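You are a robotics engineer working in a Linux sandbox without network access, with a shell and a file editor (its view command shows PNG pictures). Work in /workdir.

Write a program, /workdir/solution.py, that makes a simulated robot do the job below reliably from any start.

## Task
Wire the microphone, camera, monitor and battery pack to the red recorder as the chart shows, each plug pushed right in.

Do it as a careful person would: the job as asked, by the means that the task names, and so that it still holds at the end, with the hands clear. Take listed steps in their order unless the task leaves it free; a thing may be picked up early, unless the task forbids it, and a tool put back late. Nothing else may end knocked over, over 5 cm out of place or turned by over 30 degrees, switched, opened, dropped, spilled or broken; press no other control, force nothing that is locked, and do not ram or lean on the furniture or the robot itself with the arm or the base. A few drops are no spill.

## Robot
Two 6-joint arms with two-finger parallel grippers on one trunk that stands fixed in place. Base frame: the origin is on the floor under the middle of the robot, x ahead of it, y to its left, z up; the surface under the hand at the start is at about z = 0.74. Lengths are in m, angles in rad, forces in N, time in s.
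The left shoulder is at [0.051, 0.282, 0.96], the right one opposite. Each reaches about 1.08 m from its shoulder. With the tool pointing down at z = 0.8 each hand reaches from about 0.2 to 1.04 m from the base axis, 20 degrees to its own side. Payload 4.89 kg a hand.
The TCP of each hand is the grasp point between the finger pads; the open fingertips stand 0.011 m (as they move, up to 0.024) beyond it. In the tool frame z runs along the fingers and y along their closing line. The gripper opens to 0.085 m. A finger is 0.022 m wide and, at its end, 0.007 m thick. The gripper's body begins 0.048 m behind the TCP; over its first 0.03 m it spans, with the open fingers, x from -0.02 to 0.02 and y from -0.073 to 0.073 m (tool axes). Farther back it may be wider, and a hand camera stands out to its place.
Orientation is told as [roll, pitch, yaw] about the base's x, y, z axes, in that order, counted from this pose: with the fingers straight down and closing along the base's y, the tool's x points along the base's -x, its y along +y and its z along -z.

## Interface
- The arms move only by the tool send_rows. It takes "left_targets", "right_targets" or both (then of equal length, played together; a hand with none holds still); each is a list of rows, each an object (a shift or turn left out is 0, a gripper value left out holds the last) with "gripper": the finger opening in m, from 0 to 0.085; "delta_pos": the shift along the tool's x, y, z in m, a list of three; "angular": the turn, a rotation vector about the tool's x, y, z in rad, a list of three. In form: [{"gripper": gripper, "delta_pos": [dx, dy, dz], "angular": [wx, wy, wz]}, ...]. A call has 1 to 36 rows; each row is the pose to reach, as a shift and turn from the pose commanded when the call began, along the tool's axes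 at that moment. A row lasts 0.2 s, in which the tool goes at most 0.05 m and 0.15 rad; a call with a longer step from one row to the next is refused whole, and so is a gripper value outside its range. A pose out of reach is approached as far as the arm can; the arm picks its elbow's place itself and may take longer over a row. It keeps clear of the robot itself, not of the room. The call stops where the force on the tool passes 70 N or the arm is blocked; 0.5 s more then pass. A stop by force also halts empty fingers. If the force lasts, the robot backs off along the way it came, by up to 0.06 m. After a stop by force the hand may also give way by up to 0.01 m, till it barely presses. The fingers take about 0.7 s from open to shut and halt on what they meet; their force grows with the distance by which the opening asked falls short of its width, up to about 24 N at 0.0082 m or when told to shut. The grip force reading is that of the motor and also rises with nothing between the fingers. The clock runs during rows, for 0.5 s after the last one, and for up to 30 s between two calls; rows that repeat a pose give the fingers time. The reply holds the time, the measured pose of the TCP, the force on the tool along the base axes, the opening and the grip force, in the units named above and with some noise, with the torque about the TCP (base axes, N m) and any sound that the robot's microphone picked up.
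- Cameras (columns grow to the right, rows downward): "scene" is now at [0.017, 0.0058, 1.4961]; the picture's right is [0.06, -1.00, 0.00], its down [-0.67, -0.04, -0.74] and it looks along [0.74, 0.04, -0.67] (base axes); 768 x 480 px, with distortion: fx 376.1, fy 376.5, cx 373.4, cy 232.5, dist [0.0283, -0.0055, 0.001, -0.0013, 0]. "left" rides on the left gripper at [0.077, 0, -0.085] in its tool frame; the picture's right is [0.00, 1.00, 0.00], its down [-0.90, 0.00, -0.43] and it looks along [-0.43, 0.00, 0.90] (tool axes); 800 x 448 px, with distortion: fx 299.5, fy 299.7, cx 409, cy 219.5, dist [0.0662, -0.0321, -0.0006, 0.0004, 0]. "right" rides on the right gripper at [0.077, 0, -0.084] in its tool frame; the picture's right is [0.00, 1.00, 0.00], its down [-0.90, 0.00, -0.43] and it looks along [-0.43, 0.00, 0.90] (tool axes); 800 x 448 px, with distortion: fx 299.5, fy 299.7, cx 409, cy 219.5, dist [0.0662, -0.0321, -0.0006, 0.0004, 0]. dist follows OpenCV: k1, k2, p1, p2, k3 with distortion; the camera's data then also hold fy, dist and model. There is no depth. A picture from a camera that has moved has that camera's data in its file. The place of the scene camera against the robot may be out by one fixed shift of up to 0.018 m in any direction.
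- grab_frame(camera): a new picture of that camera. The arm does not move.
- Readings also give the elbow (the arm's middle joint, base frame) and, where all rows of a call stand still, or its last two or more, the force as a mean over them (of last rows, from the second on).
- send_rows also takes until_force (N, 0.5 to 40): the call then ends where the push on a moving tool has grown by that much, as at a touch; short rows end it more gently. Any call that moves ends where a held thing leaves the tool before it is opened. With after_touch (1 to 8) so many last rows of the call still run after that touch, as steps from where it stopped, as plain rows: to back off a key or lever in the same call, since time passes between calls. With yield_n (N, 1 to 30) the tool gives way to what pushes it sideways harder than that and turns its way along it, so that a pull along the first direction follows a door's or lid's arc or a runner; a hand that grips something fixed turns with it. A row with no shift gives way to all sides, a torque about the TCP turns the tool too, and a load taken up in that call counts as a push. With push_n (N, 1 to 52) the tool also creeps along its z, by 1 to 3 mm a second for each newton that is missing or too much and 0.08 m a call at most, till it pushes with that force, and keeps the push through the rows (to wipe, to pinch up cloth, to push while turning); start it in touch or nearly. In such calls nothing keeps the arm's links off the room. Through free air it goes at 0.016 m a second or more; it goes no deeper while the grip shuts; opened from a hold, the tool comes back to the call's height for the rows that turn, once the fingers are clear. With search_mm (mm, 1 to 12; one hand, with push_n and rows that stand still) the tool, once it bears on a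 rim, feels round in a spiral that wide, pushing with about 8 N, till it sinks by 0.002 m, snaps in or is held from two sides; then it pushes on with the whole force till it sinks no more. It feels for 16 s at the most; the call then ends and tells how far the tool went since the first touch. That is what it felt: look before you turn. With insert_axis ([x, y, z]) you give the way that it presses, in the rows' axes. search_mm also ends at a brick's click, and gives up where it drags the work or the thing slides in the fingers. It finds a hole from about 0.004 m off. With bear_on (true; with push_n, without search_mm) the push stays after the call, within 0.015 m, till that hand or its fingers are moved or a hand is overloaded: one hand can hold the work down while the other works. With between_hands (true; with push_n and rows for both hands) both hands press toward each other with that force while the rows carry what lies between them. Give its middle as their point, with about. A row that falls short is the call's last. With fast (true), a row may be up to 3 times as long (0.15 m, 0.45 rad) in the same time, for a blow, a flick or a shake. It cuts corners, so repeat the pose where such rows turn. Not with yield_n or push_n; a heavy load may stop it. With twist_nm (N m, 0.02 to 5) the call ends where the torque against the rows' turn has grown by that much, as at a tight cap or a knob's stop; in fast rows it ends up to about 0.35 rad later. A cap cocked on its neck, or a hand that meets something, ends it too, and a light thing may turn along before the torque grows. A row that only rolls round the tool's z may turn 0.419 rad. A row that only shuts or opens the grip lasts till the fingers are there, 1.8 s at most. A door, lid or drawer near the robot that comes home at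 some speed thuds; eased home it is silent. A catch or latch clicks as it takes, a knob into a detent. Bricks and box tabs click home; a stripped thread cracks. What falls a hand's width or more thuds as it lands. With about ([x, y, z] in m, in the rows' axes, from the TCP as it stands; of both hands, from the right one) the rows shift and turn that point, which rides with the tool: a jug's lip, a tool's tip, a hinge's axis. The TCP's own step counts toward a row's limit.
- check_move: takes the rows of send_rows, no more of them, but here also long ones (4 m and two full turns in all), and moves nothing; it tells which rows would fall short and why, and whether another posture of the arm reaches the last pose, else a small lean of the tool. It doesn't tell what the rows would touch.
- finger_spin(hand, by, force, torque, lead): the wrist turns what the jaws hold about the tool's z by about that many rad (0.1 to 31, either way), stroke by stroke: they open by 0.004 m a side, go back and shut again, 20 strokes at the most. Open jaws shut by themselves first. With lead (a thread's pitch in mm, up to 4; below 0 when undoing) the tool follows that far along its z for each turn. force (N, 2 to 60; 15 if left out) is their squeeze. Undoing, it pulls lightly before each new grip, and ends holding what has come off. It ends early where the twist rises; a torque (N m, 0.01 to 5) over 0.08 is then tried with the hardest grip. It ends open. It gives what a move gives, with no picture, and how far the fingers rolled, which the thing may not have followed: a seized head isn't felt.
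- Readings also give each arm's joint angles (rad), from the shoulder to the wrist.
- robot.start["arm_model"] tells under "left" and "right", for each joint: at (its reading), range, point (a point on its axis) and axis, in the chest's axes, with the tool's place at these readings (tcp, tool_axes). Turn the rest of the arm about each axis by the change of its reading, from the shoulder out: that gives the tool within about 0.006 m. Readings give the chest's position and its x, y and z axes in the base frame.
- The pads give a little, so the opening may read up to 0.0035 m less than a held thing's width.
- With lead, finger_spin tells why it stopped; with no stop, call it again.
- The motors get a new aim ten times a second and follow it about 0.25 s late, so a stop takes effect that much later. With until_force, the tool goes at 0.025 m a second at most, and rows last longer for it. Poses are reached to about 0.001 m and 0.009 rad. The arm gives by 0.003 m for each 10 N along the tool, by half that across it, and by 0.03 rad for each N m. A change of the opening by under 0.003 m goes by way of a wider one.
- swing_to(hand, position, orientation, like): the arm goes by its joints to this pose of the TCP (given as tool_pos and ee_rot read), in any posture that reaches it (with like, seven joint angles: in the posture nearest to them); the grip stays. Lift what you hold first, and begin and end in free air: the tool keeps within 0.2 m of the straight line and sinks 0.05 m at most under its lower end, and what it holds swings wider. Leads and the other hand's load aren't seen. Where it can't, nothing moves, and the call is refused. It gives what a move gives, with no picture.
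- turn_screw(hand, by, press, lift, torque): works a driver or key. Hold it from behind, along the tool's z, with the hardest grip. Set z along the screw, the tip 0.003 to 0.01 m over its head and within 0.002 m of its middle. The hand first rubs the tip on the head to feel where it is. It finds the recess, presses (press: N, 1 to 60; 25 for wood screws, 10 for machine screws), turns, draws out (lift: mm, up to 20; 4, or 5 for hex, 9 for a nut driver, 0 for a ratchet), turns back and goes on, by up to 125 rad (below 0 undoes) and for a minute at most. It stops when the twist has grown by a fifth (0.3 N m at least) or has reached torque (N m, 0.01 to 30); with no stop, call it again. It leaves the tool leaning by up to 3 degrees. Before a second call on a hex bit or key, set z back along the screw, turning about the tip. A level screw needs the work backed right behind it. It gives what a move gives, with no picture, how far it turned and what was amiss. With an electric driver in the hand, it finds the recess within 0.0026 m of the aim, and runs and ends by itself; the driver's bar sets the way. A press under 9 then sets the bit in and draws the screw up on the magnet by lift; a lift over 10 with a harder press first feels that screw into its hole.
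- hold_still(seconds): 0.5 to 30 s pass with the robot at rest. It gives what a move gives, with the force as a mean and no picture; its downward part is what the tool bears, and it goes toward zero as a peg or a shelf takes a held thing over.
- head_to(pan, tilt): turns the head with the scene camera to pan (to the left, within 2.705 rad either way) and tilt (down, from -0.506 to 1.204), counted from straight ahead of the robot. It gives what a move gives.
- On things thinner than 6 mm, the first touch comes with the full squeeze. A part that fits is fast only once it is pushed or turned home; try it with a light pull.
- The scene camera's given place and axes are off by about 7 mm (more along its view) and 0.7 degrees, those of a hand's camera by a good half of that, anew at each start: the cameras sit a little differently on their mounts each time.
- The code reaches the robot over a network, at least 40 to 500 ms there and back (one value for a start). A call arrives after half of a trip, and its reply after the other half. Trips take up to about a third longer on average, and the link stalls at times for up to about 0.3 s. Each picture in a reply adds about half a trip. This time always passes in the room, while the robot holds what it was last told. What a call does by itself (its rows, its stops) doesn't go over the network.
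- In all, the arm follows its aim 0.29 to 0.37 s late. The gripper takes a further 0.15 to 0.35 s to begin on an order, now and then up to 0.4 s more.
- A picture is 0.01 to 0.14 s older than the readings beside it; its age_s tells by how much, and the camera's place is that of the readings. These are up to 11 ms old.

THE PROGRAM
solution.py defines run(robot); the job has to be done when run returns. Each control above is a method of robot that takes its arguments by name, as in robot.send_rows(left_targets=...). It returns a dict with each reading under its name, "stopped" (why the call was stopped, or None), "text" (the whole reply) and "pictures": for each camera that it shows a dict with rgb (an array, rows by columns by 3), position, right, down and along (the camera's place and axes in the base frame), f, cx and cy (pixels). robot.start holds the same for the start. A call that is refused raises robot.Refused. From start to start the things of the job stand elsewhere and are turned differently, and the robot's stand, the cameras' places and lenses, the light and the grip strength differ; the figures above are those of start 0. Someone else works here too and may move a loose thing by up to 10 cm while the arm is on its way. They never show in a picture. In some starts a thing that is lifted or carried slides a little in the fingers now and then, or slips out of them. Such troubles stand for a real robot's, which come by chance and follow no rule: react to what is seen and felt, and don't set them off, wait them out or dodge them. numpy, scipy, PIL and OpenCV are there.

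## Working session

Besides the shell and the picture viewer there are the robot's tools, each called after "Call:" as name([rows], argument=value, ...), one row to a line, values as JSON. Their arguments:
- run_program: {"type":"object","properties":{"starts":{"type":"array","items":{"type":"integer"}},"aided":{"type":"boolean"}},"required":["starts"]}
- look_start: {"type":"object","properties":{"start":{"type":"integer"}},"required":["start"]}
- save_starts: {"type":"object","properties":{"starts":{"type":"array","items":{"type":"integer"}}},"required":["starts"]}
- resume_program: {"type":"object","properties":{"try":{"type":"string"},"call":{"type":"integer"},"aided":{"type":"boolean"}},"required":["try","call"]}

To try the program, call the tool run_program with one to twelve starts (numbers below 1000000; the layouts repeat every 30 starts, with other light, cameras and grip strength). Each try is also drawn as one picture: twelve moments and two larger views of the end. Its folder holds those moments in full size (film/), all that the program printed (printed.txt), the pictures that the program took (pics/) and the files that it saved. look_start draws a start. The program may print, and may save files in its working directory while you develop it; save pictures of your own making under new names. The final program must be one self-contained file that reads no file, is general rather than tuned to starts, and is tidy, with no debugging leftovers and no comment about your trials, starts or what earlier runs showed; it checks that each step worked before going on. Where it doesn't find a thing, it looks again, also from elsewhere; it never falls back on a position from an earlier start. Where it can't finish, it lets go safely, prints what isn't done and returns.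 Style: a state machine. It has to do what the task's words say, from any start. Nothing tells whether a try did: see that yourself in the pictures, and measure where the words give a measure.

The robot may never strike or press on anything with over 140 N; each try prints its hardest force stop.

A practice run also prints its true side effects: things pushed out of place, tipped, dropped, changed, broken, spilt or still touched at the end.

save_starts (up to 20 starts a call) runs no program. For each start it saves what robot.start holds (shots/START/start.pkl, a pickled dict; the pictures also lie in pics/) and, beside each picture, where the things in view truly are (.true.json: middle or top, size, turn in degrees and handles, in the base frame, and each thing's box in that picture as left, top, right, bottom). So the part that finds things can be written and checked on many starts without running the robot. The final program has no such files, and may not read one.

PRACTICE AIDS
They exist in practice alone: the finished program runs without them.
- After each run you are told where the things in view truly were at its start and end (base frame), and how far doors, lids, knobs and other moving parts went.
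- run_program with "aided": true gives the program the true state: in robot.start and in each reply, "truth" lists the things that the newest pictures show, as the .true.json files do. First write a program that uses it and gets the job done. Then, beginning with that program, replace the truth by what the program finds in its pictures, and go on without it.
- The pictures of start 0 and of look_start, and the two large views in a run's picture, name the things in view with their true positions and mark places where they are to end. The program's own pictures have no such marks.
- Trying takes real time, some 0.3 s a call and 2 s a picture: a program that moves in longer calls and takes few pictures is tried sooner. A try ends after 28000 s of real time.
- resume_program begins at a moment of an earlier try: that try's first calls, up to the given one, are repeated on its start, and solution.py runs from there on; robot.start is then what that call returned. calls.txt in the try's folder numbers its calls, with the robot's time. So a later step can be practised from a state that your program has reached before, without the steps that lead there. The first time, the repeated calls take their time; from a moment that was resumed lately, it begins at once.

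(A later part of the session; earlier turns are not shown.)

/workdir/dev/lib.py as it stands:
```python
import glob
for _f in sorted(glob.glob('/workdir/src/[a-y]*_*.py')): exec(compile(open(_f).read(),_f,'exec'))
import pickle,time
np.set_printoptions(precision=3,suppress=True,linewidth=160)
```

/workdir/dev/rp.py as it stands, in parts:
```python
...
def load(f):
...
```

```bash
cd /workdir && cat src/h_job.py
```

```text
# ------------------------------------------------------------ the state machine

# Poses for taking pictures, given as PARK is.
SURVEY = [(0.68, 0.28, 1.02, 0, 0, 0), (0.78, 0.20, 1.0, 0, 0, 75), (0.80, 0.14, 1.0, -25, 0, 0),
          (0.87, 0.24, 1.0, 0, -25, -35), (0.82, 0.32, 1.0, 0, 0, -80), (0.66, 0.32, 1.0, 0, 22, -20)]
# These are counted from the chart's foot.
LOOKS = [(-0.18, 0.22, 1.01, -20, 5, 20), (-0.06, 0.30, 1.01, -5, -30, -85),
         (-0.30, 0.17, 1.02, -10, -25, -5)]
MORE_LOOKS = [(-0.04, 0.17, 1.0, -25, -30, -80), (-0.17, 0.36, 1.0, 0, -10, -50),
              (-0.27, 0.15, 1.02, -5, -15, -15)]
SETBACKS = 40      # troubles and shifts of plugs, in all
TROUBLES = 12      # in a row
SNAG_TRIES = 5
TUG, HOLD, PULL_LIMIT, SQUEEZE = 3, 6, 30, 14   # in N
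LIFT = 0.016


def expect(stopped):
    if stopped:
        raise Trouble(f"a move was stopped: {stopped}")


class Job:
    """Each state is a method that does one step, checks it and returns the next state."""

    def __init__(self, robot):
        self.arms, self.rng = Arms(robot), np.random.default_rng(0)
        self.mounts = self.scene = self.move = self.snag = None
        self.snags, self.snag_tries = [], {}
        self.held = {}        # by hand, the move whose plug is in its fingers
        self.history = []     # the moves that put no plug into its socket
        self.setbacks = 0
        self.troubles = 0     # since the last move that went well

    def run(self):
        state = self.survey
        while state and self.setbacks < SETBACKS + 4 and self.troubles < TROUBLES:
            try:
                state = state()
            except Trouble as trouble:
                print(f"{state.__name__}: {trouble}")
                self.setbacks += 1
                self.troubles += 1
                state = self.recover
        missing = self.scene.open_sockets() if self.scene else SOCKETS
        print("Not done: " + ", ".join(map(str, missing)) if missing else "All four leads are wired.")

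    # ---- looking

    def arm(self, hand):
        return arm_at(hand, self.arms.pose(hand), hand_balls(self.arms.opening(hand)))

    def view(self, hand):
        pose = self.arms.pose(hand)
        view = View(hand, self.arms.picture(hand), pose, self.arms.opening(hand),
                    np.vstack([arm_at(hand, pose, np.zeros((0, 4))), self.arm(OTHER[hand])]))
        return view.calibrate(self.mounts[hand]) if self.mounts else view

    def tour(self, stations, origin=(0, 0, 0)):
        """Take both hands through poses high over the table, with a picture at each."""
        views = []
        for hand in HANDS:
            self.shut(hand)
        for values in stations:
            aside = self.rng.uniform((-0.04, -0.02, 0), (0, 0.02, 0.02)) * (self.troubles > 1)
            paths = {hand: straight_path(self.arms.pose(hand), station(hand, values, origin + aside))
                     for hand in HANDS}
            expect(self.arms.follow(paths, settle=1))
            views += [self.view(hand) for hand in HANDS]
        return views

    def read_leads(self, views):
        scene, sights = self.scene, [Sight(view, self.scene.room) for view in views]
        scene.update(sights, self.arms.pops)
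        self.arms.pops = 0
        self.snags = [] if scene.plugged else [*device_snags(scene), *chart_snags(scene, sights)]

    # ---- moving

    def obstacles(self, hand, colour=None, plug=None):
        return self.scene.obstacles(self.arm(OTHER[hand]), colour, plug)

    def travel(self, hand, goal, tool, obstacles, opening=None, tether=None):
        """Go by a clear route; among the cables go by feel, and turn back if one catches."""
        arms = self.arms
        path = find_route(hand, arms.pose(hand), goal, tool, obstacles, self.rng, tether)
        if path is None:
            raise Trouble(f"no clear way for the {hand} hand")
        near = obstacles.cable_clearance(*arm_balls(hand, path, tool)[:2]) < 0.015
        near |= path.p[:, 2] < (0.98 if tether or self.scene.plugged else 0)
        wary = maximum_filter1d(near, 13)
        limit = min(TUG + 1 + 0.5 * self.troubles, 5.5) if tether else TUG + self.troubles
        cuts = np.unique(np.r_[0, np.flatnonzero(np.diff(wary)), len(wary) - 1])
        for first, last in zip(cuts, cuts[1:]):
            feel = {"until_force": limit} if wary[last] else {}
            stopped = arms.follow({hand: path[first:last + 1]}, opening, settle=1, **feel)
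            if stopped:
                reached = first + np.argmin(distance(path.p[first:last + 1], arms.pose(hand).p))
                arms.follow({hand: path[max(reached, 1)::-1]}, until_force=limit + 2 * arms.force(hand))
                expect(stopped)

    def travel_empty(self, hand, goal):
        if distance(self.arms.pose(hand).p, goal.p) > 0.01:
            self.travel(hand, goal, hand_balls(self.arms.opening(hand)), self.obstacles(hand))

    def carry(self, move, goal):
        kind, other_end = LEADS[move.colour], self.scene.other_end(move.colour, move.plug)
        slack = max(kind.length - 0.08, *(distance(end.p + FINGERTIP * end.R[:, 2], other_end)
                                          for end in (goal, self.arms.pose(move.hand))))
        self.travel(move.hand, goal, carrying(move.grasp, kind),
                    self.obstacles(move.hand, move.colour), tether=(other_end, slack))
        self.check_hold(move)

    def shut(self, hand):
        """Close an empty hand; if it meets a cable, open it wide and lift it off."""
        if self.arms.opening(hand) > 0.002 and self.arms.grip(hand, 0.0) > 0.003:
            self.arms.grip(hand, 0.085)
            self.arms.shift(hand, 0.05 * UP, until_force=TUG)
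            if self.arms.grip(hand, 0.0) > 0.003:
                self.arms.grip(hand, 0.05)
                raise Trouble(f"the {hand} hand is not empty")

    def back_off(self, hand):
        """Draw an empty hand back along its fingers as far as there is room; by feel, once clear of a plug."""
        pose = self.arms.pose(hand)
        poses = pose.shifted(-np.outer(np.arange(0, 0.061, 0.01), pose.R[:, 2]))
        centres, radii, room = arm_balls(hand, poses, body_balls(self.arms.opening(hand)))
        gap = self.obstacles(hand).clearance(centres, radii)
        free = np.cumprod((room >= min(room[0], 0.003)) & (gap >= min(gap[0], 0.005) - 0.001))
        self.arms.line(hand, poses[min(free.sum() - 1, 3)], pace=0.4)
        if free.sum() > 4:
            self.arms.line(hand, poses[free.sum() - 1], until_force=TUG + 1 + self.troubles)

    def withdraw(self, hand):
        """Take an empty hand up to where it begins to look."""
        if self.arms.pose(hand).p[2] < 0.99:
            self.back_off(hand)
        self.travel_empty(hand, station(hand, LOOKS[0], level(self.scene.room.chart.p)))

    # ---- handling a plug

    def check_hold(self, move):
        if self.arms.opening(move.hand) < min(move.grasp.width, THICK) - 0.004:
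            raise Trouble(f"the {move.colour} plug is not in the fingers")

    def reach_for(self, move):
        """Bring the open fingers before the plug, and see that it still lies there."""
        hand, grasp = move.hand, move.grasp
        self.travel(hand, grasp.tool.shifted(-STAND_OFF * grasp.tool.R[:, 2]), hand_balls(grasp.opening),
                    self.obstacles(hand, move.colour, move.plug))
        self.arms.grip(hand, grasp.opening)
        plug = confirm_plug(Sight(self.view(hand), self.scene.room), move.colour, move.plug)
        seen_twice = any(move.likeness(earlier) for earlier in self.history[-1:])
        if plug is None and not seen_twice and move.socket not in self.scene.plugged:
            raise Trouble(f"the {move.colour} plug is not where it was seen")
        if plug and grasp.width > CABLE:
            grasp.tool, move.plug = plug @ move.plug.inverse() @ grasp.tool, plug

    def close_on(self, move):
        """Put the fingers round the plug and close them."""
        arms, hand, grasp = self.arms, move.hand, move.grasp
        along = grasp.tool.R[:, 2]
        expect(arms.line_exactly(hand, grasp.tool.shifted(-0.02 * along)))
        arms.line(hand, grasp.tool, until_force=5, settle=1)
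        if distance(arms.pose(hand).p, grasp.tool.p) > 0.004:
            raise Trouble("the fingers met something on their way to the plug")
        shallow = abs(grasp.roll) > 0.2 or grasp.width == CABLE
        if shallow:
            arms.grip(hand, grasp.width + 0.005)
            arms.shift(hand, -0.006 * UP, until_force=3)
        self.held[hand] = move
        for _ in range(2):
            excess = arms.grip(hand, 0.0) - grasp.width
            on_edge = 0.003 < excess < 0.0065 and not LEADS[move.colour].flat
            if not on_edge and (excess < 0.0007 or not shallow):
                break
            arms.grip(hand, arms.opening(hand) + 0.0035)
            arms.shift(hand, 0.005 * (grasp.tool.R[:, 1] if on_edge else along), until_force=5)
        else:
            arms.grip(hand, 0.0)
        self.check_hold(move)
        if arms.opening(hand) > LEADS[move.colour].width + 0.005:
            raise Trouble(f"the fingers hold more than the {move.colour} plug")
        grasp.held = Pose((arms.pose(hand).inverse() @ move.plug).p * [1, 0, 1], grasp.held.R)

    def learn_seat(self, move):
        """Tell from the opening how a flat plug sits in the fingers."""
        grasp, width = move.grasp, self.arms.opening(move.hand)
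        flat = LEADS[move.colour].width
        if abs(width - grasp.width) > 0.005:
            grasp.held = Pose(grasp.held.p, grasp.held.R @ turn(UP, np.pi / 2))
            grasp.width = flat + THICK - grasp.width
            cost, move.spin = plan_insertion(move.hand, grasp, move.socket, self.scene.room,
                                             self.obstacles(move.hand, move.colour),
                                             self.scene.other_end(move.colour, move.plug))
            if cost > 30:
                raise Trouble(f"the {move.colour} plug sits the wrong way in the fingers")
        elif grasp.width == flat:
            askew = np.clip((width - flat) / 0.0063, 0, abs(grasp.roll)) * np.sign(grasp.roll)
            grasp.held = Pose(grasp.held.p, grasp.held.R @ turn(UP, -askew))

    def tool_for_socket(self, height):
        move = self.move
        return (self.scene.room.seated(move.socket, move.spin) @ move.grasp.held.inverse()).shifted(height * UP)

    def push_in(self, search):
        move = self.move
        for push in (16, 20):
            if self.arms.feel_down(move.hand, push, search):
                self.scene.plugged[move.socket] = move.spin
                return True
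            self.check_hold(move)
        return False

    def sticks(self, height):
        """Lift a plug that did not go home; tells whether it is stuck part of the way in."""
        arms, hand, pops = self.arms, self.move.hand, self.arms.pops
        arms.shift(hand, 0.003 * UP)
        stuck = arms.shift(hand, max(height - arms.pose(hand).p[2], 0.002) * UP, until_force=TUG)
        arms.pops = pops
        return stuck

    def shift_grip(self):
        """Let a plug that sticks askew in its socket right itself, and take it anew."""
        arms, hand = self.arms, self.move.hand
        arms.grip(hand, arms.opening(hand) + 0.007)
        arms.line(hand, self.tool_for_socket(0.004), until_force=TUG + 1)
        arms.grip(hand, 0.0)
        self.check_hold(self.move)

    def put_down(self, move, goal):
        self.carry(move, goal.shifted(0.02 * UP))
        self.arms.line(move.hand, goal, until_force=4)

    def release(self, hand):
        move = self.held.pop(hand)
        self.arms.grip(hand, max(self.arms.opening(hand), move.grasp.width) + 0.01)
        self.scene.guess_lead(move)

    # ---- handling a caught lead

    def plan_haul(self, hand, way, other_arm):
        """The grasp on a caught lead's plug that serves best for taking it along a way."""
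        scene, colour, plug = self.scene, self.snag.colour, self.snag.ends[hand]
        haul = Haul(hand, scene.room.chart, way, scene.obstacles(other_arm, colour))
        grasps = scene.grasps(hand, colour, plug, self.arm(OTHER[hand]), 90, FOR_SHIFTING)
        moves = [Move(hand, colour, plug, grasps[k], grasps.cost[k]) for k in np.argsort(grasps.cost)[:150:2]]
        for move in moves:
            move.cost += 0.4 * haul.plan(move)[0] + 3 * sum(move.likeness(earlier) for earlier in self.history)
        if least_cost(moves) > HOPELESS:
            raise Trouble(f"the caught {colour} lead is out of reach")
        return cheapest(moves)

    def chart_hold(self, pulling_arm):
        """Where the free hand can hold the chart, clear of the way that the other hand will take."""
        chart, hand = self.scene.room.chart, self.snag.hand
        way = np.insert(way_points(chart, hand, self.snag.peeling(chart)[0])[0], 3, 0.01, axis=1)
        return plan_hold(OTHER[hand], chart, self.scene.obstacles(np.vstack([pulling_arm, way])))

    def drag(self, move, way, caught=np.inf):
        """Take a held plug along a way in short steps, until it runs free beyond a caught length."""
        arms, hand, chart = self.arms, move.hand, self.scene.room.chart
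        haul = Haul(hand, chart, way, self.obstacles(hand, move.colour))
        for pose, place in zip(haul.plan(move)[1], haul.places):
            expect(arms.line(hand, pose, pace=0.35))
            self.check_hold(move)
            if arms.force(hand) > PULL_LIMIT:
                raise Trouble(f"the {move.colour} lead is stuck fast")
            if np.hypot(*chart.local(place)[1:]) > caught + 0.05 and arms.force(hand) < 2.5:
                break

    def move_both(self, step, opening=None):
        """Take both hands slowly from their poses to what a function makes of each."""
        poses = {hand: self.arms.pose(hand) for hand in HANDS}
        paths = {hand: straight_path(pose, step(hand, pose)) for hand, pose in poses.items()}
        return self.arms.follow(paths, opening, pace=0.15)

    # ---- the states

    def survey(self):
        """Calibrate the cameras and find the devices, the chart and the leads."""
        self.mounts = self.scene = None
        views = self.tour(SURVEY)
        self.mounts, features = find_mounts(views)
        views = [view.calibrate(self.mounts[view.hand]) for view in views]
        devices = {name: locate(views, name, on_table(0.83, -0.03, -np.pi / 2), (0.55, 0.2))
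                   for name in FACE}
        self.scene = Scene(Room(find_chart(views, features, devices["recorder"]), devices))
        self.read_leads(views)
        return self.choose if self.scene.all_seen() else self.look

    def look(self):
        """Find the devices, the cables and the loose plugs as they are now."""
        room, views = self.scene.room, []
        for stations in (LOOKS, MORE_LOOKS):
            views += self.tour(stations, level(room.chart.p))
            for name, pose in room.devices.items():
                room.devices[name] = locate(views, name, pose, (0.13, 0.13))
            self.read_leads(views)
            if self.scene.all_seen():
                break
        return self.choose

    def choose(self):
        """Pick the next plug, the hand for it and the way to hold it."""
        scene = self.scene
        self.move = self.snag = None
        if self.setbacks >= SETBACKS:
            return self.finish
        while scene.doubted and not self.move:
            socket = scene.doubted.pop()
            self.move = scene.plan_press(socket, self.history) if socket in scene.plugged else None
        if self.move:
            return self.press_again
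        if not scene.open_sockets():
            return self.finish
        for snag in self.snags:
            tries = self.snag_tries.get((snag.colour, snag.thing), 0)
            if tries < SNAG_TRIES:
                self.snag, self.snag_tries[snag.colour, snag.thing] = snag, tries + 1
                return self.draw_nearer if snag.thing == "chart" else self.clasp_device
        self.move = scene.plan(self.history)
        return self.take

    def take(self):
        """Take the plug and lift it."""
        move = self.move
        self.travel_empty(OTHER[move.hand], station(OTHER[move.hand], PARK))
        self.reach_for(move)
        self.close_on(move)
        expect(self.arms.shift(move.hand, 0.03 * UP, pace=0.4))
        self.check_hold(move)
        if not move.socket:
            return self.lay_down
        if LEADS[move.colour].flat:
            self.learn_seat(move)
        return self.aim

    def aim(self):
        """Carry the plug over its socket, and see from close by where the socket is."""
        move, room = self.move, self.scene.room
        name = move.socket.device
        self.carry(move, self.tool_for_socket(HOVER))
        pose, fit = find_device([self.view(move.hand)], name, room.devices[name], (0.13, 0.13))
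        if fit > SURE_FIT[name]:
            before, room.devices[name] = room.mouth(move.socket), pose
            if distance(room.mouth(move.socket).p, before.p) > 0.015:
                raise Trouble(f"the {name} has moved")
        return self.insert

    def insert(self):
        """Feel the plug into its socket and push until it snaps home."""
        arms, move = self.arms, self.move
        above = self.tool_for_socket(LEADS[move.colour].tip + 0.008)
        touches = arms.line(move.hand, above, until_force=TUG + 2 + self.troubles)
        if distance(arms.pose(move.hand).p, above.p) > 0.025:
            expect(touches)
        for search in (4, 6):
            if not touches:
                expect(arms.line_exactly(move.hand, above, pace=0.6))
            if self.push_in(search):
                return self.let_go
            touches = self.sticks(above.p[2] + 0.005)
            if touches:
                self.shift_grip()
                if self.push_in(2):
                    return self.let_go
        raise Trouble(f"the {move.socket} did not go in")

    def press_again(self):
        """Take hold of a plug that may have come loose in its socket, and push it home."""
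        move = self.move
        self.travel_empty(OTHER[move.hand], station(OTHER[move.hand], PARK))
        self.reach_for(move)
        self.close_on(move)
        if self.arms.feel_down(move.hand, 16, 2):
            self.scene.doubted = []
        return self.let_go

    def lay_down(self):
        """Put the held plug on the table at the spot that was chosen for it."""
        move = self.move
        self.put_down(move, laying(move.grasp, move.plug, move.spot))
        self.history.append(move)
        self.setbacks += 1
        return self.let_go

    def let_go(self):
        """Open the fingers and draw the hand back and up."""
        hand, self.move, self.troubles = self.move.hand, None, 0
        self.release(hand)
        self.withdraw(hand)
        return self.survey if self.snag else self.look

    def draw_nearer(self):
        """Bring a caught lead's plugs before the chart's corners if they lie too far off for a firm hold."""
        snag, chart, following = self.snag, self.scene.room.chart, self.take_caught
        for hand in HANDS if snag.both_ends else [snag.hand]:
            if snag.entries[hand] < CHART_WIDTH / 2 - 0.03 or snag.heading(hand, chart) > 30:
                continue
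            move = self.plan_haul(hand, NEARER, parked_arm(OTHER[hand]))
            if abs(move.grasp.roll) > 0.25:
                self.move, following = move, self.survey
                self.travel_empty(OTHER[hand], station(OTHER[hand], PARK))
                self.reach_for(move)
                self.close_on(move)
                self.drag(move, NEARER)
                self.arms.grip(hand, THICK + 0.01)
                del self.held[hand]
                self.withdraw(hand)
        return following

    def take_caught(self):
        """Take the plug by which a lead is to be drawn out from under the chart."""
        hand, other = self.snag.hand, OTHER[self.snag.hand]
        self.travel_empty(other, station(other, PARK))
        holding_arm = arm_at(other, self.chart_hold(parked_arm(hand)), hand_balls(0))
        self.move = move = self.plan_haul(hand, self.snag.peeling(self.scene.room.chart)[0], holding_arm)
        move.spot = spot_before_chart(move, self.scene.room.chart, self.obstacles(hand, move.colour))
        self.reach_for(move)
        self.close_on(move)
        move.grasp.tool = self.arms.pose(hand).shifted(0.001 * UP)
        self.arms.line(hand, move.grasp.tool)
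        return self.lead_round if self.snag.both_ends else self.hold_chart

    def lead_round(self):
        """While one hand anchors its end, the other works the far end out along the chart's foot."""
        arms, snag, chart = self.arms, self.snag, self.scene.room.chart
        hand = OTHER[snag.hand]
        way = snag.rest_of(ALONG_FOOT, hand, chart)
        far = self.plan_haul(hand, way, self.arm(snag.hand))
        self.reach_for(far)
        self.close_on(far)
        slack = max(abs(chart.local(self.move.plug.p)[0]) - CHART_WIDTH / 2 - 0.022, 0)
        arms.shift(snag.hand, SIDE[snag.hand] * slack * chart.R[:, 0], until_force=3)
        self.drag(far, way)
        self.release(hand)
        self.back_off(hand)
        return self.hold_chart

    def hold_chart(self):
        """Set the free hand's shut fingers on the chart, so that it stays where it is."""
        arms, hand = self.arms, OTHER[self.snag.hand]
        hold = self.chart_hold(self.arm(self.snag.hand))
        along = hold.R[:, 2]
        self.travel_empty(hand, hold.shifted(-0.04 * along))
        self.shut(hand)
        if not arms.line(hand, hold.shifted(0.012 * along), until_force=6) and arms.force(hand) < 2:
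            raise Trouble("the chart was not felt")
        arms.bear_on(hand, HOLD, -chart_panel(self.scene.room.chart).R[:, 2])
        return self.draw_out

    def draw_out(self):
        """Peel the lead out from under the chart, which the other hand holds."""
        move, other = self.move, OTHER[self.move.hand]
        self.arms.line(move.hand, move.grasp.tool, pace=0.4)
        self.drag(move, *self.snag.peeling(self.scene.room.chart))
        if self.arms.force(move.hand) > 4:
            raise Trouble(f"the {move.colour} lead is still caught")
        self.snag_tries[move.colour, "chart"] = SNAG_TRIES
        self.scene.cables[move.colour] = np.zeros((0, 3))
        self.back_off(other)
        self.travel_empty(other, station(other, PARK))
        return self.lay_down

    def clasp_device(self):
        """Squeeze the device that stands on a lead between the fingertips of both hands."""
        arms, name = self.arms, self.snag.thing
        place = self.scene.room.devices[name]
        inward = {hand: SIDE[hand] * place.R[:, 0] for hand in HANDS}
        for hand in HANDS:
            tool = place @ plan_clasp(hand, self.scene, name, (place, clear_place(self.scene, self.snag)),
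                                      self.arm(OTHER[hand]))
            beside = tool.shifted(-0.004 * inward[hand])
            self.travel(hand, beside.shifted(-0.04 * tool.R[:, 2]), hand_balls(CLASP), self.obstacles(hand), CLASP)
            expect(arms.line(hand, beside, until_force=6))
        for _ in range(14):
            expect(self.move_both(lambda hand, pose: pose.shifted(0.0012 * inward[hand])))
            if min(arms.force(hand) for hand in HANDS) > SQUEEZE:
                return self.lift_off
        raise Trouble(f"the {name} was not felt")

    def lift_off(self):
        """Lift the clasped device off the lead and set it down clear of it."""
        devices, name = self.scene.room.devices, self.snag.thing
        goal = clear_place(self.scene, self.snag)
        expect(self.move_both(lambda hand, pose: pose.shifted(LIFT * UP)))
        expect(self.move_both(lambda hand, pose: goal @ devices[name].inverse() @ pose))
        devices[name] = goal
        expect(self.move_both(lambda hand, pose: pose.shifted(-LIFT * UP)))
        self.move_both(lambda hand, pose: pose.shifted(-0.008 * SIDE[hand] * goal.R[:, 0]), CLASP + 0.006)
        for hand in HANDS:
            self.withdraw(hand)
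        return self.survey

    def recover(self):
        """After trouble: put back what is held, get clear and look anew."""
        arms = self.arms
        if not self.scene:
            return self.survey
        if self.move:
            if self.move.socket in self.scene.plugged and not any(map(self.move.likeness, self.history[-2:])):
                self.scene.doubted.insert(0, self.move.socket)
            self.history.append(self.move)
        self.move = None
        for hand, move in reversed(list(self.held.items())):
            if arms.opening(hand) < 0.002:
                self.scene.plugged.pop(move.socket, None)
            elif distance(arms.pose(hand).p, move.grasp.tool.p) > 0.005:
                try:
                    self.put_down(move, move.grasp.tool)
                except Trouble:
                    arms.shift(hand, (TABLE - arms.pose(hand).p[2]) * UP, until_force=4)
            self.release(hand)
        for hand in sorted(HANDS, key=lambda hand: -arms.pose(hand).p[2]):
            self.withdraw(hand)
        return self.survey if self.snag else self.look

    def finish(self):
        """Take both hands clear; a plug that pops meanwhile is seen to."""
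        for hand in HANDS:
            self.travel_empty(hand, station(hand, PARK))
        return self.look if self.arms.pops and self.setbacks < SETBACKS else None


def run(robot):
    Job(robot).run()
```

```bash
cd /workdir && cat dev/rv.py; cat src/e2_room.py; ls runs | tail -30; ls runs/029_start182 runs/029_start182/film | head -80
```

```text
# raw pictures: RUN:START:FILE[.INDEX]
exec(open('dev/lib.py').read()); exec(open('dev/rp.py').read())
ims=[]; k=float(__import__('os').environ.get('K',0.6))
for arg in sys.argv[1:]:
    r,s,*ns=arg.split(':')
    for n in ns:
        n,*idx=n.split('.'); f=glob.glob(f'runs/{int(r):03d}_start{s}/{int(n):03d}_*.pkl')[0]; b,a,V=load(f)
        for i in map(int,idx or [0]): ims.append(txt(cv2.resize(bgr(V[i],0.8),None,fx=k,fy=k,interpolation=cv2.INTER_AREA),f'{s} {f.split("/")[-1][:-4]} {i}'))
mont(ims,int(1500/(800*k)),'view/a.png')
# ------------------------------------------------------- the chart and the room

def find_chart(views, features, recorder):
    """The middle of the chart's foot, from the print on its leaning face."""
    offset = features - recorder.p
    x, y, z = features[(offset[:, 2] > 0.04) & (offset[:, 0] > 0.15)
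                       & (np.abs(offset[:, 1]) < 0.26)].T
    if len(x) < 15:
        raise Trouble("the chart was not seen")
    foot = x - (z - TABLE) * np.tan(CHART_LEAN)
    middle, slope = least_squares(lambda c: c[0] + c[1] * y - foot, [np.median(foot), 0],
                                  loss="cauchy", f_scale=0.002).x
    chart = on_table(middle, 0, -np.pi / 2 - np.arctan(slope))
    # Its light edges give its place sideways.
    strip = chart_panel(chart) @ Pose(np.array([-0.4, 0.02, 0]), np.eye(3))
    steps, weights = 0, 1e-3
    for view in views:
        laid, weight = view.on_plane(tint(view.rgb, "white") / 2, strip, 0.001, (800, 60))
        weight = np.minimum(weight[:, 6:], weight[:, :-6])
        steps += np.sum(weight * np.tanh(laid[:, 6:] - laid[:, :-6]), 0)
        weights += weight.sum(0)
    steps, width = steps / weights, round(1000 * CHART_WIDTH)
    edge = 0.001 * np.argmax(gaussian_filter(steps[:-width] - steps[width:], 2)) - 0.397
    return chart.shifted(chart.R[:, 0] * (edge + CHART_WIDTH / 2))


@dataclass
class Room:
    """Where the solid things stand."""
    chart: Pose
    devices: dict

    def solids(self):
        """Boxes by name; the walls and the neighbouring work are placed by the chart."""
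        bench = on_table(*self.chart.p[:2], 0)
        boxes = {name: device_boxes(name, pose) for name, pose in self.devices.items()}
        boxes["plate"] = [box(self.devices["camera"], *CAMERA_PLATE)]
        boxes["chart"] = chart_boxes(self.chart)
        boxes["walls"] = [box(bench, (0.19, -1, -1), (1, 1, 1)), box(bench, (-1, -1, -1), (1, -0.565, 1))]
        boxes["neighbours"] = [box(bench, (-0.05, 0.46, 0), (1, 1, 0.27)),
                               box(bench, (-0.36, 0.46, 0), (1, 1, 0.04))]
        boxes["table"] = [box(bench, (-0.37, -1, -0.1), (1, 1, 0))]
        return boxes

    def boxes(self):
        """All that stands above the table."""
        return [solid for name, solids in self.solids().items() if name != "table" for solid in solids]

    def mouth(self, socket):
        """The middle of a socket's opening, with the device's axes."""
        return self.devices[socket.device] @ Pose(
            np.array([socket.u, socket.v, FACE[socket.device]]), np.eye(3))

    def seated(self, socket, spin=0.0):
        """The pose of a plug that is pushed right into a socket, turned about its own axis."""
        mouth = self.mouth(socket)
        R = frame(-UP, mouth.R[:, 0]) @ turn(UP, spin)
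        return Pose(np.broadcast_to(mouth.p + BODY / 2 * UP, R.shape[:-1]), R)


027_start127
027_start131
027_start134
027_start137
027_start139
027_start144
028_start150
028_start151
028_start154
028_start155
028_start156
028_start157
028_start158
028_start160
028_start163
028_start168
028_start171
028_start176
029_start182
029_start189
029_start191
029_start193
029_start196
029_start197
029_start199
029_start201
029_start203
029_start204
029_start206
029_start207
runs/029_start182:
001_survey.pkl
002_choose.pkl
003_take_caught.pkl
004_recover.pkl
005_survey.pkl
006_choose.pkl
007_take_caught.pkl
008_lead_round.pkl
009_recover.pkl
010_survey.pkl
011_choose.pkl
012_take_caught.pkl
013_lead_round.pkl
014_recover.pkl
015_survey.pkl
016_look.pkl
017_choose.pkl
calls.txt
film
film.png
log.txt
pics
printed.txt
solution.py

runs/029_start182/film:
00_0s.png
01_18s.png
02_53s.png
03_72s.png
04_90s.png
05_121s.png
06_146s.png
07_185s.png
08_226s.png
09_268s.png
10_336s.png
11_393s.png
```

```bash
cd /workdir && cat src/a_head.py src/f_robot.py
```

```text
"""Wire the microphone, camera, monitor and battery pack to the red recorder.

The program surveys the table with both hand cameras, then runs a state machine
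that takes one plug at a time: look, choose, take, aim, insert, let go, look again.
A lead that is caught under the chart or a device is first drawn out with both hands.
"""
import itertools
from dataclasses import dataclass, field, replace

import cv2
import numpy as np
from scipy import fft
from scipy.ndimage import gaussian_filter, maximum_filter1d
from scipy.optimize import least_squares
from scipy.sparse.csgraph import connected_components, dijkstra
from scipy.spatial import cKDTree
from scipy.spatial.transform import Rotation

HANDS = ("left", "right")
SIDE = {"left": 1.0, "right": -1.0}
OTHER = {"left": "right", "right": "left"}
AHEAD, LEFT, UP = np.eye(3)
TABLE = 0.74


class Trouble(Exception):
    """A step did not go as it should."""


# ------------------------------------------------------------------ the things

@dataclass(frozen=True)
class LeadKind:
    length: float   # of the cable between the plugs
    width: float    # of the plug's body
    tip: float      # length of the metal tip

    @property
    def flat(self):
        return self.width > THICK


THICK, BODY = 0.013, 0.030   # of every plug
CABLE = 0.006
LEADS = {
    "blue": LeadKind(0.40, 0.021, 0.009),
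    "yellow": LeadKind(0.47, 0.021, 0.009),
    "white": LeadKind(0.41, 0.013, 0.010),
    "red": LeadKind(0.47, 0.013, 0.014),
}


@dataclass(frozen=True)
class Socket:
    device: str
    label: str
    colour: str
    u: float
    v: float

    def __str__(self):
        return f"{self.colour} plug in {self.device} {self.label}"


# The chart's wiring.
WIRING = {
    "blue": (Socket("recorder", "CAMERA", "blue", -0.023, -0.028),
             Socket("camera", "OUT", "blue", 0.0145, 0.010)),
    "yellow": (Socket("recorder", "SCREEN", "yellow", 0.069, -0.028),
               Socket("monitor", "IN", "yellow", 0.0, -0.036)),
    "white": (Socket("recorder", "POWER", "white", 0.023, -0.028),
              Socket("battery", "OUT", "white", 0.0, -0.026)),
    "red": (Socket("recorder", "MIC", "red", -0.069, -0.028),
            Socket("microphone", "OUT", "red", 0.0, -0.036)),
}
# The recorder's flat plugs go in before its round ones, as the hand must lean along its row
# of sockets for them, and the leads in front before those behind, so that none gets tangled.
SOCKETS = [WIRING[colour][end] for colour, end in (
    ("blue", 0), ("blue", 1), ("white", 1), ("yellow", 1),
    ("yellow", 0), ("white", 0), ("red", 1), ("red", 0))]

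# Each device in its own axes (u along its labels, v away from its front): the
# height of the face with the sockets, and boxes (u0, u1, v0, v1, top) round it.
FACE = {"recorder": 0.0455, "camera": 0.0795, "battery": 0.0615,
        "microphone": 0.0275, "monitor": 0.0275}
SOLIDS = {
    "recorder": [(-0.100, 0.100, -0.052, 0.052, 0.046), (-0.085, 0.085, 0.017, 0.039, 0.055)],
    "camera": [(-0.045, 0.043, -0.011, 0.050, 0.082), (-0.028, 0.028, -0.056, -0.011, 0.072)],
    "battery": [(-0.040, 0.040, -0.052, 0.052, 0.062)],
    "microphone": [(-0.042, 0.042, -0.055, 0.055, 0.028), (-0.020, 0.020, 0.012, 0.052, 0.161)],
    "monitor": [(-0.062, 0.062, -0.055, 0.055, 0.028), (-0.062, 0.062, 0.024, 0.057, 0.055),
                (-0.062, 0.062, 0.031, 0.057, 0.080), (-0.062, 0.062, 0.038, 0.057, 0.110)],
}
CAMERA_PLATE = (-0.059, -0.056, 0), (0.059, 0.056, 0.009)   # white, under the camera
CHART_WIDTH, CHART_SLOPE, CHART_DEPTH = 0.42, 0.305, 0.195
CHART_LEAN = np.radians(30)


# -------------------------------------------------------------------- geometry

def unit(v):
    v = np.asarray(v, float)
    return v / np.linalg.norm(v, axis=-1, keepdims=True)


def level(v):
    return np.asarray(v) * [1, 1, 0]


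def distance(a, b):
    return np.linalg.norm(a - b, axis=-1)


def combinations(*values):
    """Every combination of the values, as one array for each of them."""
    return np.array(list(itertools.product(*values)), float).T


def turn(axis, angle):
    """Rotation matrices about an axis, for one angle or an array of them."""
    return Rotation.from_rotvec(np.asarray(axis) * np.asarray(angle)[..., None]).as_matrix()


def frame(z, x):
    """Axes with the given z and an x as near as can be to the given one."""
    z = unit(z)
    x = unit(x - z * np.sum(x * z, -1, keepdims=True))
    return np.stack([x, np.cross(z, x), z], -1)


def angle_between(a, b):
    """Angle of the rotation that takes axes a to axes b."""
    return np.arccos(np.clip((np.sum(a * b, (-1, -2)) - 1) / 2, -1, 1))


@dataclass(frozen=True)
class Pose:
    """A place p and axes R; both may be stacks."""
    p: np.ndarray
    R: np.ndarray

    def __getitem__(self, index):
        return Pose(self.p[index], self.R[index])

    def __matmul__(self, other):
        return Pose(self.p + (self.R @ other.p[..., None])[..., 0], self.R @ other.R)

    def inverse(self):
        back = np.swapaxes(self.R, -1, -2)
        return Pose(-(back @ self.p[..., None])[..., 0], back)

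    def shifted(self, step):
        p = self.p + step
        return Pose(p, np.broadcast_to(self.R, p.shape + (3,)))

    def points(self, local):
        return self.p[..., None, :] + np.asarray(local) @ np.swapaxes(self.R, -1, -2)

    def local(self, points):
        return (np.asarray(points) - self.p) @ self.R


def stack(poses):
    return Pose(np.concatenate([np.reshape(pose.p, (-1, 3)) for pose in poses]),
                np.concatenate([np.reshape(pose.R, (-1, 3, 3)) for pose in poses]))


def on_table(x, y, yaw):
    return Pose(np.array([x, y, TABLE]), turn(UP, yaw))


def yaw_of(direction):
    return np.arctan2(direction[..., 1], direction[..., 0])


# -------------------------------------------------------------------- the robot

class Arms:
    """Moves the hands along paths in the base frame, and keeps the readings and sounds."""

    def __init__(self, robot):
        self.robot, self.reading = robot, robot.start
        self.snaps = self.pops = 0   # a plug snaps as it goes home and pops as it comes loose

    def listen(self, reply):
        heard = str(reply.get("heard"))
        self.snaps += heard.count("snap")
        self.pops += heard.count("pop")
        return reply

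    def picture(self, hand):
        return self.listen(self.robot.grab_frame(camera=hand))["pictures"][hand]

    def pose(self, hand):
        R = Rotation.from_euler("xyz", self.reading[f"{hand}_ee_rot"]).as_matrix() @ FINGERS_DOWN
        return Pose(np.array(self.reading[f"{hand}_tool_pos"], float), R)

    def opening(self, hand):
        return self.reading[f"{hand}_gripper_width"]

    def force(self, hand):
        return np.linalg.norm(self.reading[f"{hand}_ft_force"])

    def send(self, rows, **options):
        targets = {f"{hand}_targets": hand_rows for hand, hand_rows in rows.items()}
        try:
            self.reading = self.listen(self.robot.send_rows(**targets, **options))
        except self.robot.Refused as refusal:
            raise Trouble(f"a move was refused: {refusal}") from refusal
        return self.reading["stopped"]

    def rows_to(self, hand, poses, opening):
        steps = self.pose(hand).inverse() @ poses
        rows = [{"delta_pos": p.tolist(), "angular": w.tolist()}
                for p, w in zip(steps.p, Rotation.from_matrix(steps.R).as_rotvec())]
        return rows if opening is None else [dict(row, gripper=opening) for row in rows]

    def follow(self, paths, opening=None, pace=1.0, settle=0, **options):
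        """Play dense paths, one a hand; returns why the move stopped, or None."""
        progress = {hand: np.r_[0, np.cumsum(rows_between(path))] for hand, path in paths.items()}
        count = max(1, int(np.ceil(max(s[-1] for s in progress.values()) / pace / 0.93)))
        shares = np.minimum(np.arange(1, count + settle + 1) / count, 1)
        for part in np.array_split(shares, int(np.ceil(len(shares) / 36))):
            poses = {hand: path_at(path, progress[hand], part) for hand, path in paths.items()}
            stopped = self.send({hand: self.rows_to(hand, poses[hand], opening) for hand in paths},
                                **options)
            if stopped:
                return stopped
            for hand in paths:
                here, goal = self.pose(hand), poses[hand][-1]
                if distance(here.p, goal.p) > 0.015 or angle_between(here.R, goal.R) > 0.1:
                    return f"the {hand} hand fell short"
        return None

    def line(self, hand, *goals, **options):
        return self.follow({hand: straight_path(self.pose(hand), *goals)}, **options)

    def line_exactly(self, hand, goal, **options):
        """A straight move, followed up until the readings agree with the goal."""
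        stopped = self.line(hand, goal, settle=1, **options)
        for _ in range(2):
            if stopped or distance(self.pose(hand).p, goal.p) < 0.0008:
                break
            stopped = self.line(hand, goal, settle=1)
        return stopped

    def grip(self, hand, opening):
        self.send({hand: [{"gripper": opening}]})
        return self.opening(hand)

    def shift(self, hand, step, **options):
        return self.line(hand, self.pose(hand).shifted(step), **options)

    def bear_on(self, hand, push, direction):
        """Keep pressing on what the hand touches, until the hand is moved."""
        self.send({hand: [{}] * 8}, push_n=push, bear_on=True,
                  insert_axis=(self.pose(hand).R.T @ direction).tolist())

    def feel_down(self, hand, push, search):
        """Press what is held straight down, feeling round for a hole; tells whether it snapped in."""
        snaps = self.snaps
        self.send({hand: [{}] * 5}, push_n=push, search_mm=search,
                  insert_axis=(self.pose(hand).R.T @ -UP).tolist())
        return self.snaps > snaps


def path_at(path, progress, shares):
    index = np.interp(shares * progress[-1], progress + 1e-9 * np.arange(len(progress)),
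                      np.arange(len(progress)))
    index[shares >= 1] = len(progress) - 1
    low = np.minimum(index.astype(int), len(progress) - 2)
    t = index - low
    a, b = path[low], path[low + 1]
    rotation = Rotation.from_matrix(np.swapaxes(a.R, 1, 2) @ b.R).as_rotvec()
    return Pose(a.p + t[:, None] * (b.p - a.p), a.R @ turn(rotation, t))
```

```bash
cd /workdir && K=0.9 python3 dev/rv.py 29:182:1.0.1.6.7 29:182:5.6.7
```

```text
(no output)
```

View /workdir/view/a.png

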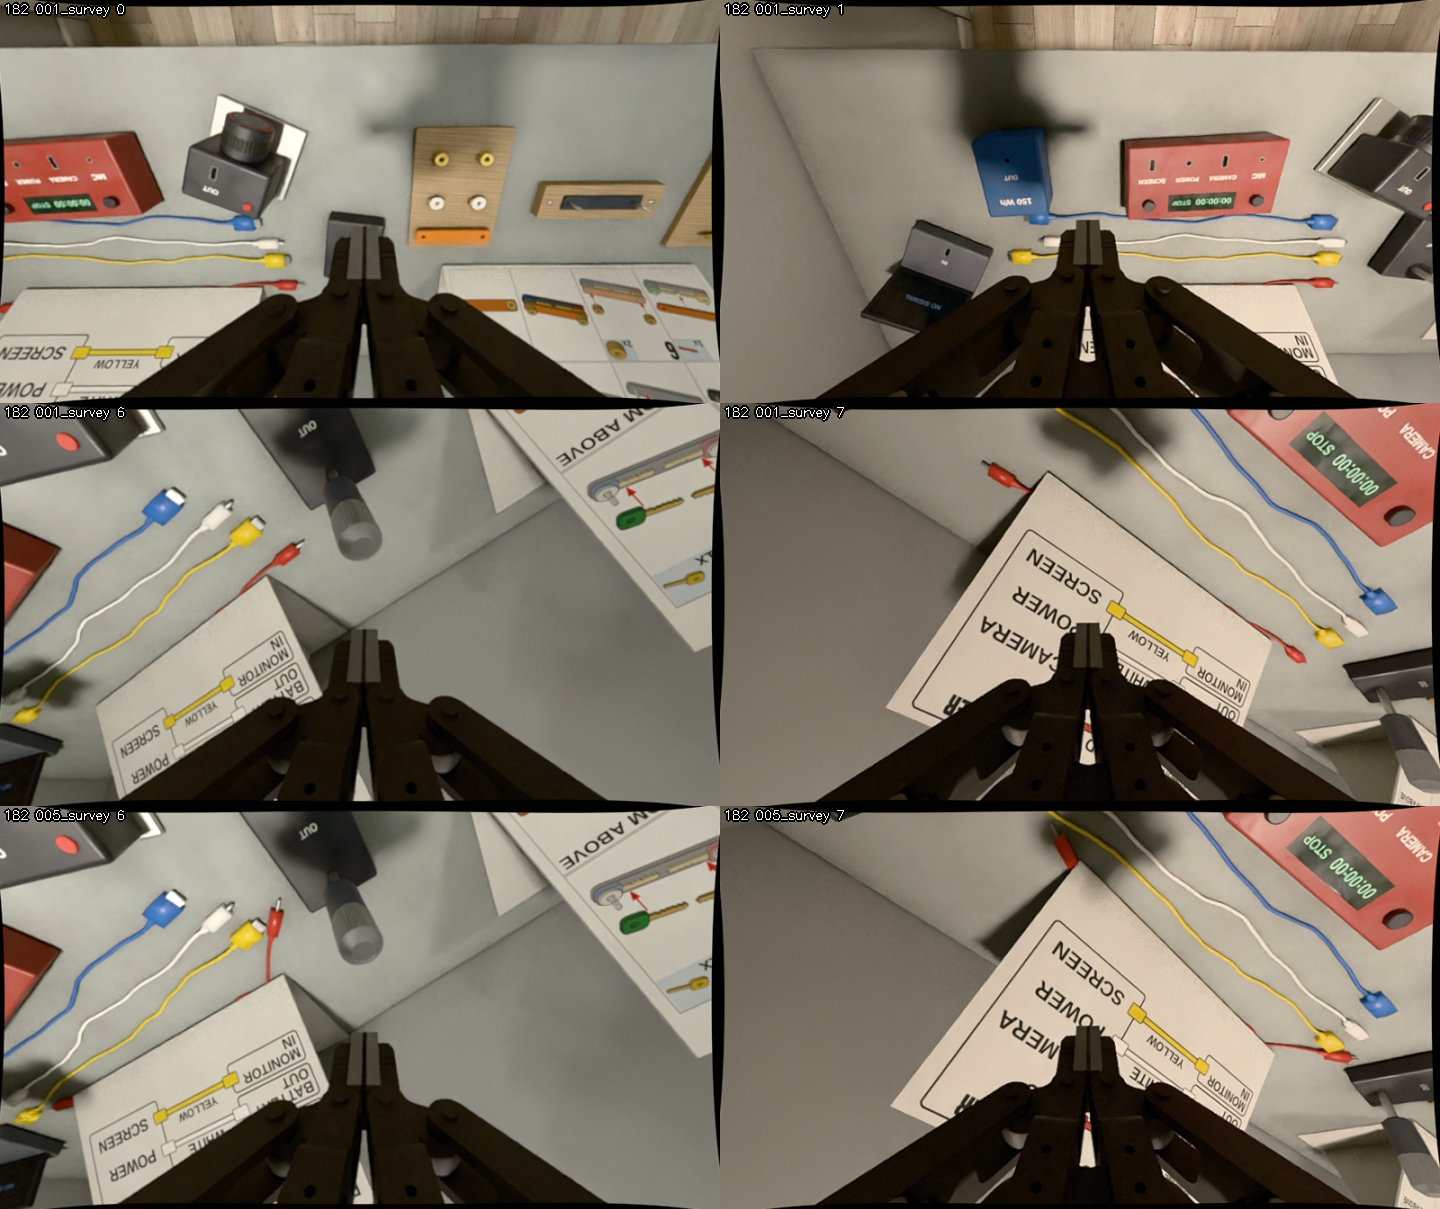

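```bash
cd /workdir && ls shots | head -70 | tr '\n' ' '; ls shots/2 shots/2/pics; python3 - <<'E'
import json,glob
for s in range(30):
    out={}
    for f in glob.glob(f'shots/{s}/**/*.true.json',recursive=True):
        T=json.load(open(f)); T=T if isinstance(T,list) else T.get('things',T)
        for t in T:
            if 'chart' in t['name'] or 'red' in t['name'] and 'recorder' not in t['name']: out[(t['name'],tuple(t.get('centre',t.get('top'))))]={k:v for k,v in t.items() if k not in('box','name')}
    print(s,[ (k[0],v) for k,v in out.items() if 'chart' in k[0]])
print(out)
E
```

```text
0 1 10 11 12 13 14 15 16 17 18 19 2 20 21 22 23 24 25 26 27 28 29 3 4 5 6 7 8 9 shots/2:
pics
start.pkl

shots/2/pics:
000_left.json
000_left.png
000_left.true.json
000_right.json
000_right.png
000_right.true.json
000_scene.json
000_scene.png
000_scene.true.json
0 []
1 []
2 []
3 []
4 []
5 []
6 []
7 []
8 []
9 []
10 []
11 []
12 []
13 []
14 []
15 []
16 []
17 []
18 []
19 []
20 []
21 []
22 []
23 []
24 []
25 []
26 []
27 []
28 []
29 []
{('red lead', (0.954, -0.083, 0.744)): {'centre': [0.954, -0.083, 0.744], 'corners': [[0.92, 0.149, 0.747], [0.92, 0.149, 0.747], [0.988, -0.315, 0.747], [0.988, -0.315, 0.747]], 'top_z': 0.748}, ('red plug', (0.916, 0.174, 0.746)): {'centre': [0.916, 0.174, 0.746], 'size': [0.013, 0.013, 0.054], 'yaw': 8.0, 'tilt': 90, 'foot_top_z': [0.74, 0.753]}, ('red plug', (0.992, -0.339, 0.746)): {'centre': [0.992, -0.339, 0.746], 'size': [0.013, 0.013, 0.054], 'yaw': 9.0, 'tilt': 90, 'foot_top_z': [0.74, 0.753]}}
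```

```bash
cd /workdir && cat dev/pf.py; cat dev/sn.py; cat dev/lg.sh; cat runs/029_start182/printed.txt; python3 dev/sn.py 2>&1 | head -40
```

```text
# force profiles of hauls
import sys,glob,re,numpy as np
for r in sys.argv[1:]:
  for f in sorted(glob.glob(f'runs/{int(r):03d}_start*/log.txt'),key=lambda f:int(re.search(r'start(\d+)',f).group(1))%30):
    s=int(re.search(r'start(\d+)',f).group(1)); out=[]
    for blk in open(f).read().split('== ')[1:]:
        n=blk.split()[0]
        if n in('draw_out','lead_round','draw_nearer'):
            F=[np.linalg.norm(np.array(m.split(),float)) for m in re.findall(r" F\[([^\]]*)\]",blk)]; O=re.findall(r" o(\d+) ",blk) or [""]*len(F); w=re.findall(r' w0\.0(\d+)',blk); t=re.search('TROUBLE (.{0,60})',blk)
            out.append(f'   {n[:6]} w{w[len(w)//2] if w else ""} '+' '.join(f"{x:.0f}"+("/"+o if n=="draw_out" and o else "") for x,o in zip(F,O))+(' !'+t.group(1) if t else ''))
        elif n=='survey':
            m=re.search(r'snags (.*)',blk); t=re.search('TROUBLE (.{0,60})',blk); out.append('   S '+(re.sub(r"[ '\(\)\[\]]+|array",' ',m.group(1)) if m else '-')+(' !'+t.group(1) if t else ''))
        elif n in('take_caught','hold_chart','clasp_device','lift_off'):
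            m=re.search(r'plan (.{0,5}).*(cost.*roll \S+)',blk); t=re.search('TROUBLE (.{0,60})',blk); out.append(f'   {n[:6]} '+(m.group(1)+' '+m.group(2) if m else '')+(' !'+t.group(1) if t else ''))
    if len(out)>1: print(r,s,f'({s%30})'); print(re.sub(r'\n   (S|take_c|hold_c|clasp_|lift_o)',r' | \1','\n'.join(out)))
# red plugs against the chart's foot, first surveys
exec(open('dev/lib.py').read()); exec(open('dev/rp.py').read())
import re
rows=[]
for f in sorted(glob.glob('runs/02[3-9]_start*/001_survey.pkl')+glob.glob('runs/03*_start*/001_survey.pkl')):
    s=int(re.search(r'start(\d+)',f).group(1))
    try: sc=_unplain(pickle.load(open(f,'rb'))['after'])['scene']
    except Exception as e: continue
    if not sc or len(sc.loose['red'])<2: continue
    ch=sc.room.chart; E=ends_of(sc.loose['red'])
    lg=open(f.replace('001_survey.pkl','log.txt')).read().split('== choose')[0]; m=re.search(r'snags (.*)',lg)
    rows.append((s%30,s,f[5:8],f'foot x {ch.p[0]:.3f}',[(_mm(ch.local(E[h].p))[:2].round().tolist(),round(1000*ch.local(E[h].p-0.04*E[h].R[:,2])[1])) for h in HANDS],re.sub(r"[ '\(\)]+|array",' ',m.group(1)) if m else ''))
for r in sorted(rows): print(*r)
#!/bin/bash
# lg.sh RUN START FROMCALL TOCALL
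awk -v a=$3 -v b=$4 '$1+0>=a && $1 ~ /^[0-9]+$/ && $1+0<=b {p=1} $1 ~ /^[0-9]+$/ && $1+0>b {exit} p' runs/0$1_start$2/log.txt | grep -v -E 'took|^   (blue|yellow|white|red|plan|device)' | sed -E 's/stopped in row/STOP/; s/ \((left|right) hand\)//; s/the force on the tool changed.*//; s/it sank and bears.*/sank/; s/\.[0-9]([] ])/\1/g; s/ +/ /g; s/\[ /[/g; s/ \]/]/g; s/ t[0-9]+ / /; s/w0\.0/w/' | cut -c1-110
[4] draw_out: a move was stopped: stopped in row 3 (left hand): the force on the tool passed its limit at 70 N (the readings are from after the stop); the commanded pose is now the measured one
[8] lead_round: the fingers hold more than the red plug
[14] draw_out: a move was stopped: stopped in row 2 (left hand): the held thing left the tool; the commanded pose is now the measured one
plugged 0 setbacks 3 calls 226 ['thud'] real 1278s cpu 82s
0 120 027 foot x 0.940 [([-256.0, -22.0], -22), ([258.0, -8.0], -9)] 
0 150 028 foot x 0.941 [([-255.0, -24.0], -23), ([260.0, -7.0], -10)] 
1 121 027 foot x 0.947 [([-279.0, -25.0], -26), ([238.0, -20.0], -21)] 
1 151 028 foot x 0.948 [([-279.0, -25.0], -25), ([237.0, -20.0], -22)] 
2 92 026 foot x 0.947 [([-255.0, -6.0], -8), ([257.0, 46.0], 40)] [ red , chart , right , np.False_ ]
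2 122 027 foot x 0.947 [([-255.0, -4.0], -6), ([257.0, 45.0], 40)] [ red , chart ,   [155. , 210. , 100.8, 48.5] ]
2 182 029 foot x 0.949 [([-258.0, -8.0], -10), ([258.0, 42.0], 37)] [ red , chart ,   [156. , 210. , 102.3, 48.2] ]
3 63 025 foot x 0.946 [([-342.0, 13.0], 8), ([171.0, -40.0], -37)] 
3 123 027 foot x 0.946 [([-341.0, 15.0], 9), ([171.0, -41.0], -37)] 
4 124 027 foot x 0.996 [([-258.0, 12.0], 3), ([256.0, -22.0], -21)] 
4 154 028 foot x 0.994 [([-258.0, 11.0], 2), ([256.0, -21.0], -20)] 
5 125 027 foot x 0.936 [([-260.0, -10.0], -12), ([255.0, -9.0], -10)] 
5 155 028 foot x 0.937 [([-260.0, -13.0], -14), ([255.0, -10.0], -11)] 
6 66 025 foot x 0.939 [([-259.0, 7.0], 11), ([251.0, 12.0], 10)] [ blue , recorder , right , False , red , chart , left , True ]
6 96 026 foot x 0.941 [([-258.0, 6.0], 13), ([252.0, 12.0], 11)] [ blue , recorder , None, False , red , chart , left , np.True_ ]
6 156 028 foot x 0.942 [([-259.0, 5.0], 9), ([252.0, 9.0], 8)] [ blue , recorder , None , red , chart ,   [210. , 209.1, 49.5, 44. ] ]
7 67 025 foot x 1.044 [([-326.0, -56.0], -56), ([187.0, -44.0], -46)] 
7 127 027 foot x 1.049 [([-325.0, -68.0], -67), ([189.0, -46.0], -48)] 
7 157 028 foot x 1.047 [([-324.0, -62.0], -61), ([187.0, -43.0], -45)] 
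8 68 025 foot x 1.045 [([-210.0, -40.0], -45), ([302.0, -88.0], -86)] [ blue , battery , right , False ]
8 98 026 foot x 1.044 [([-210.0, -40.0], -44), ([303.0, -87.0], -85)] [ blue , battery , None, False ]
8 158 028 foot x 1.043 [([-210.0, -38.0], -43), ([302.0, -88.0], -86)] [ blue , battery , None ]
9 69 025 foot x 0.936 [([-256.0, 4.0], 6), ([259.0, 37.0], 33)] [ red , chart , left , True ]
9 99 026 foot x 0.937 [([-256.0, 6.0], 8), ([259.0, 37.0], 32)] [ red , chart , left , np.True_ ]
9 189 029 foot x 0.935 [([-256.0, 8.0], 11), ([258.0, 37.0], 33)] [ red , chart ,   [210. , 210. , 45.9, 47.7] ]
10 70 025 foot x 0.951 [([-251.0, -27.0], -28), ([266.0, -23.0], -25)] 
10 160 028 foot x 0.950 [([-252.0, -24.0], -25), ([264.0, -24.0], -26)] 
11 101 026 foot x 1.050 [([-258.0, 3.0], 4), ([256.0, 32.0], 25)] [ red , chart , left , np.True_ ]
11 131 027 foot x 1.050 [([-258.0, 2.0], 4), ([257.0, 30.0], 25)] [ red , chart ,   [210. , 210. , 49.1, 48.9] ]
11 191 029 foot x 1.046 [([-258.0, 15.0], 16), ([256.0, 31.0], 27)] [ red , chart ,   [210. , 210. , 47.6, 46.7] ]
12 102 026 foot x 0.947 [([-360.0, 43.0], 35), ([147.0, -40.0], -35)] [ red , chart , left , np.False_ ]
13 103 026 foot x 1.045 [([-258.0, -7.0], -8), ([255.0, 11.0], 10)] [ red , chart , right , np.False_ ]
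13 163 028 foot x 1.045 [([-258.0, -9.0], -9), ([256.0, 11.0], 8)] [ red , chart ,   [-70. , 210. , 329.8, 47.4] ]
13 193 029 foot x 1.046 [([-258.0, -8.0], -8), ([255.0, 9.0], 6)] [ red , chart ,   [-67. , 210. , 326.7, 45.4] ]
14 134 027 foot x 0.947 [([-257.0, -14.0], -14), ([259.0, 8.0], 9)] [ red , chart ,   [-94. , 210. , 352.2, 49.8] ]
16 106 026 foot x 0.950 [([-250.0, -11.0], -10), ([262.0, 29.0], 23)] [ red , chart , right , np.False_ ]
16 196 029 foot x 0.947 [([-248.0, -10.0], -8), ([262.0, 32.0], 27)] [ red , chart ,   [ -6. , 210. , 256. , 51.9] ]
17 77 025 foot x 0.994 [([-266.0, 18.0], 17), ([252.0, 26.0], 24)] [ red , chart , left , True ]
17 107 026 foot x 0.994 [([-266.0, 17.0], 16), ([251.0, 26.0], 24)] [ red , chart , left , np.True_ ]
17 137 027 foot x 0.996 [([-266.0, 15.0], 14), ([252.0, 24.0], 22)] [ red , chart ,   [210. , 210. , 57.3, 42.8] ]
```

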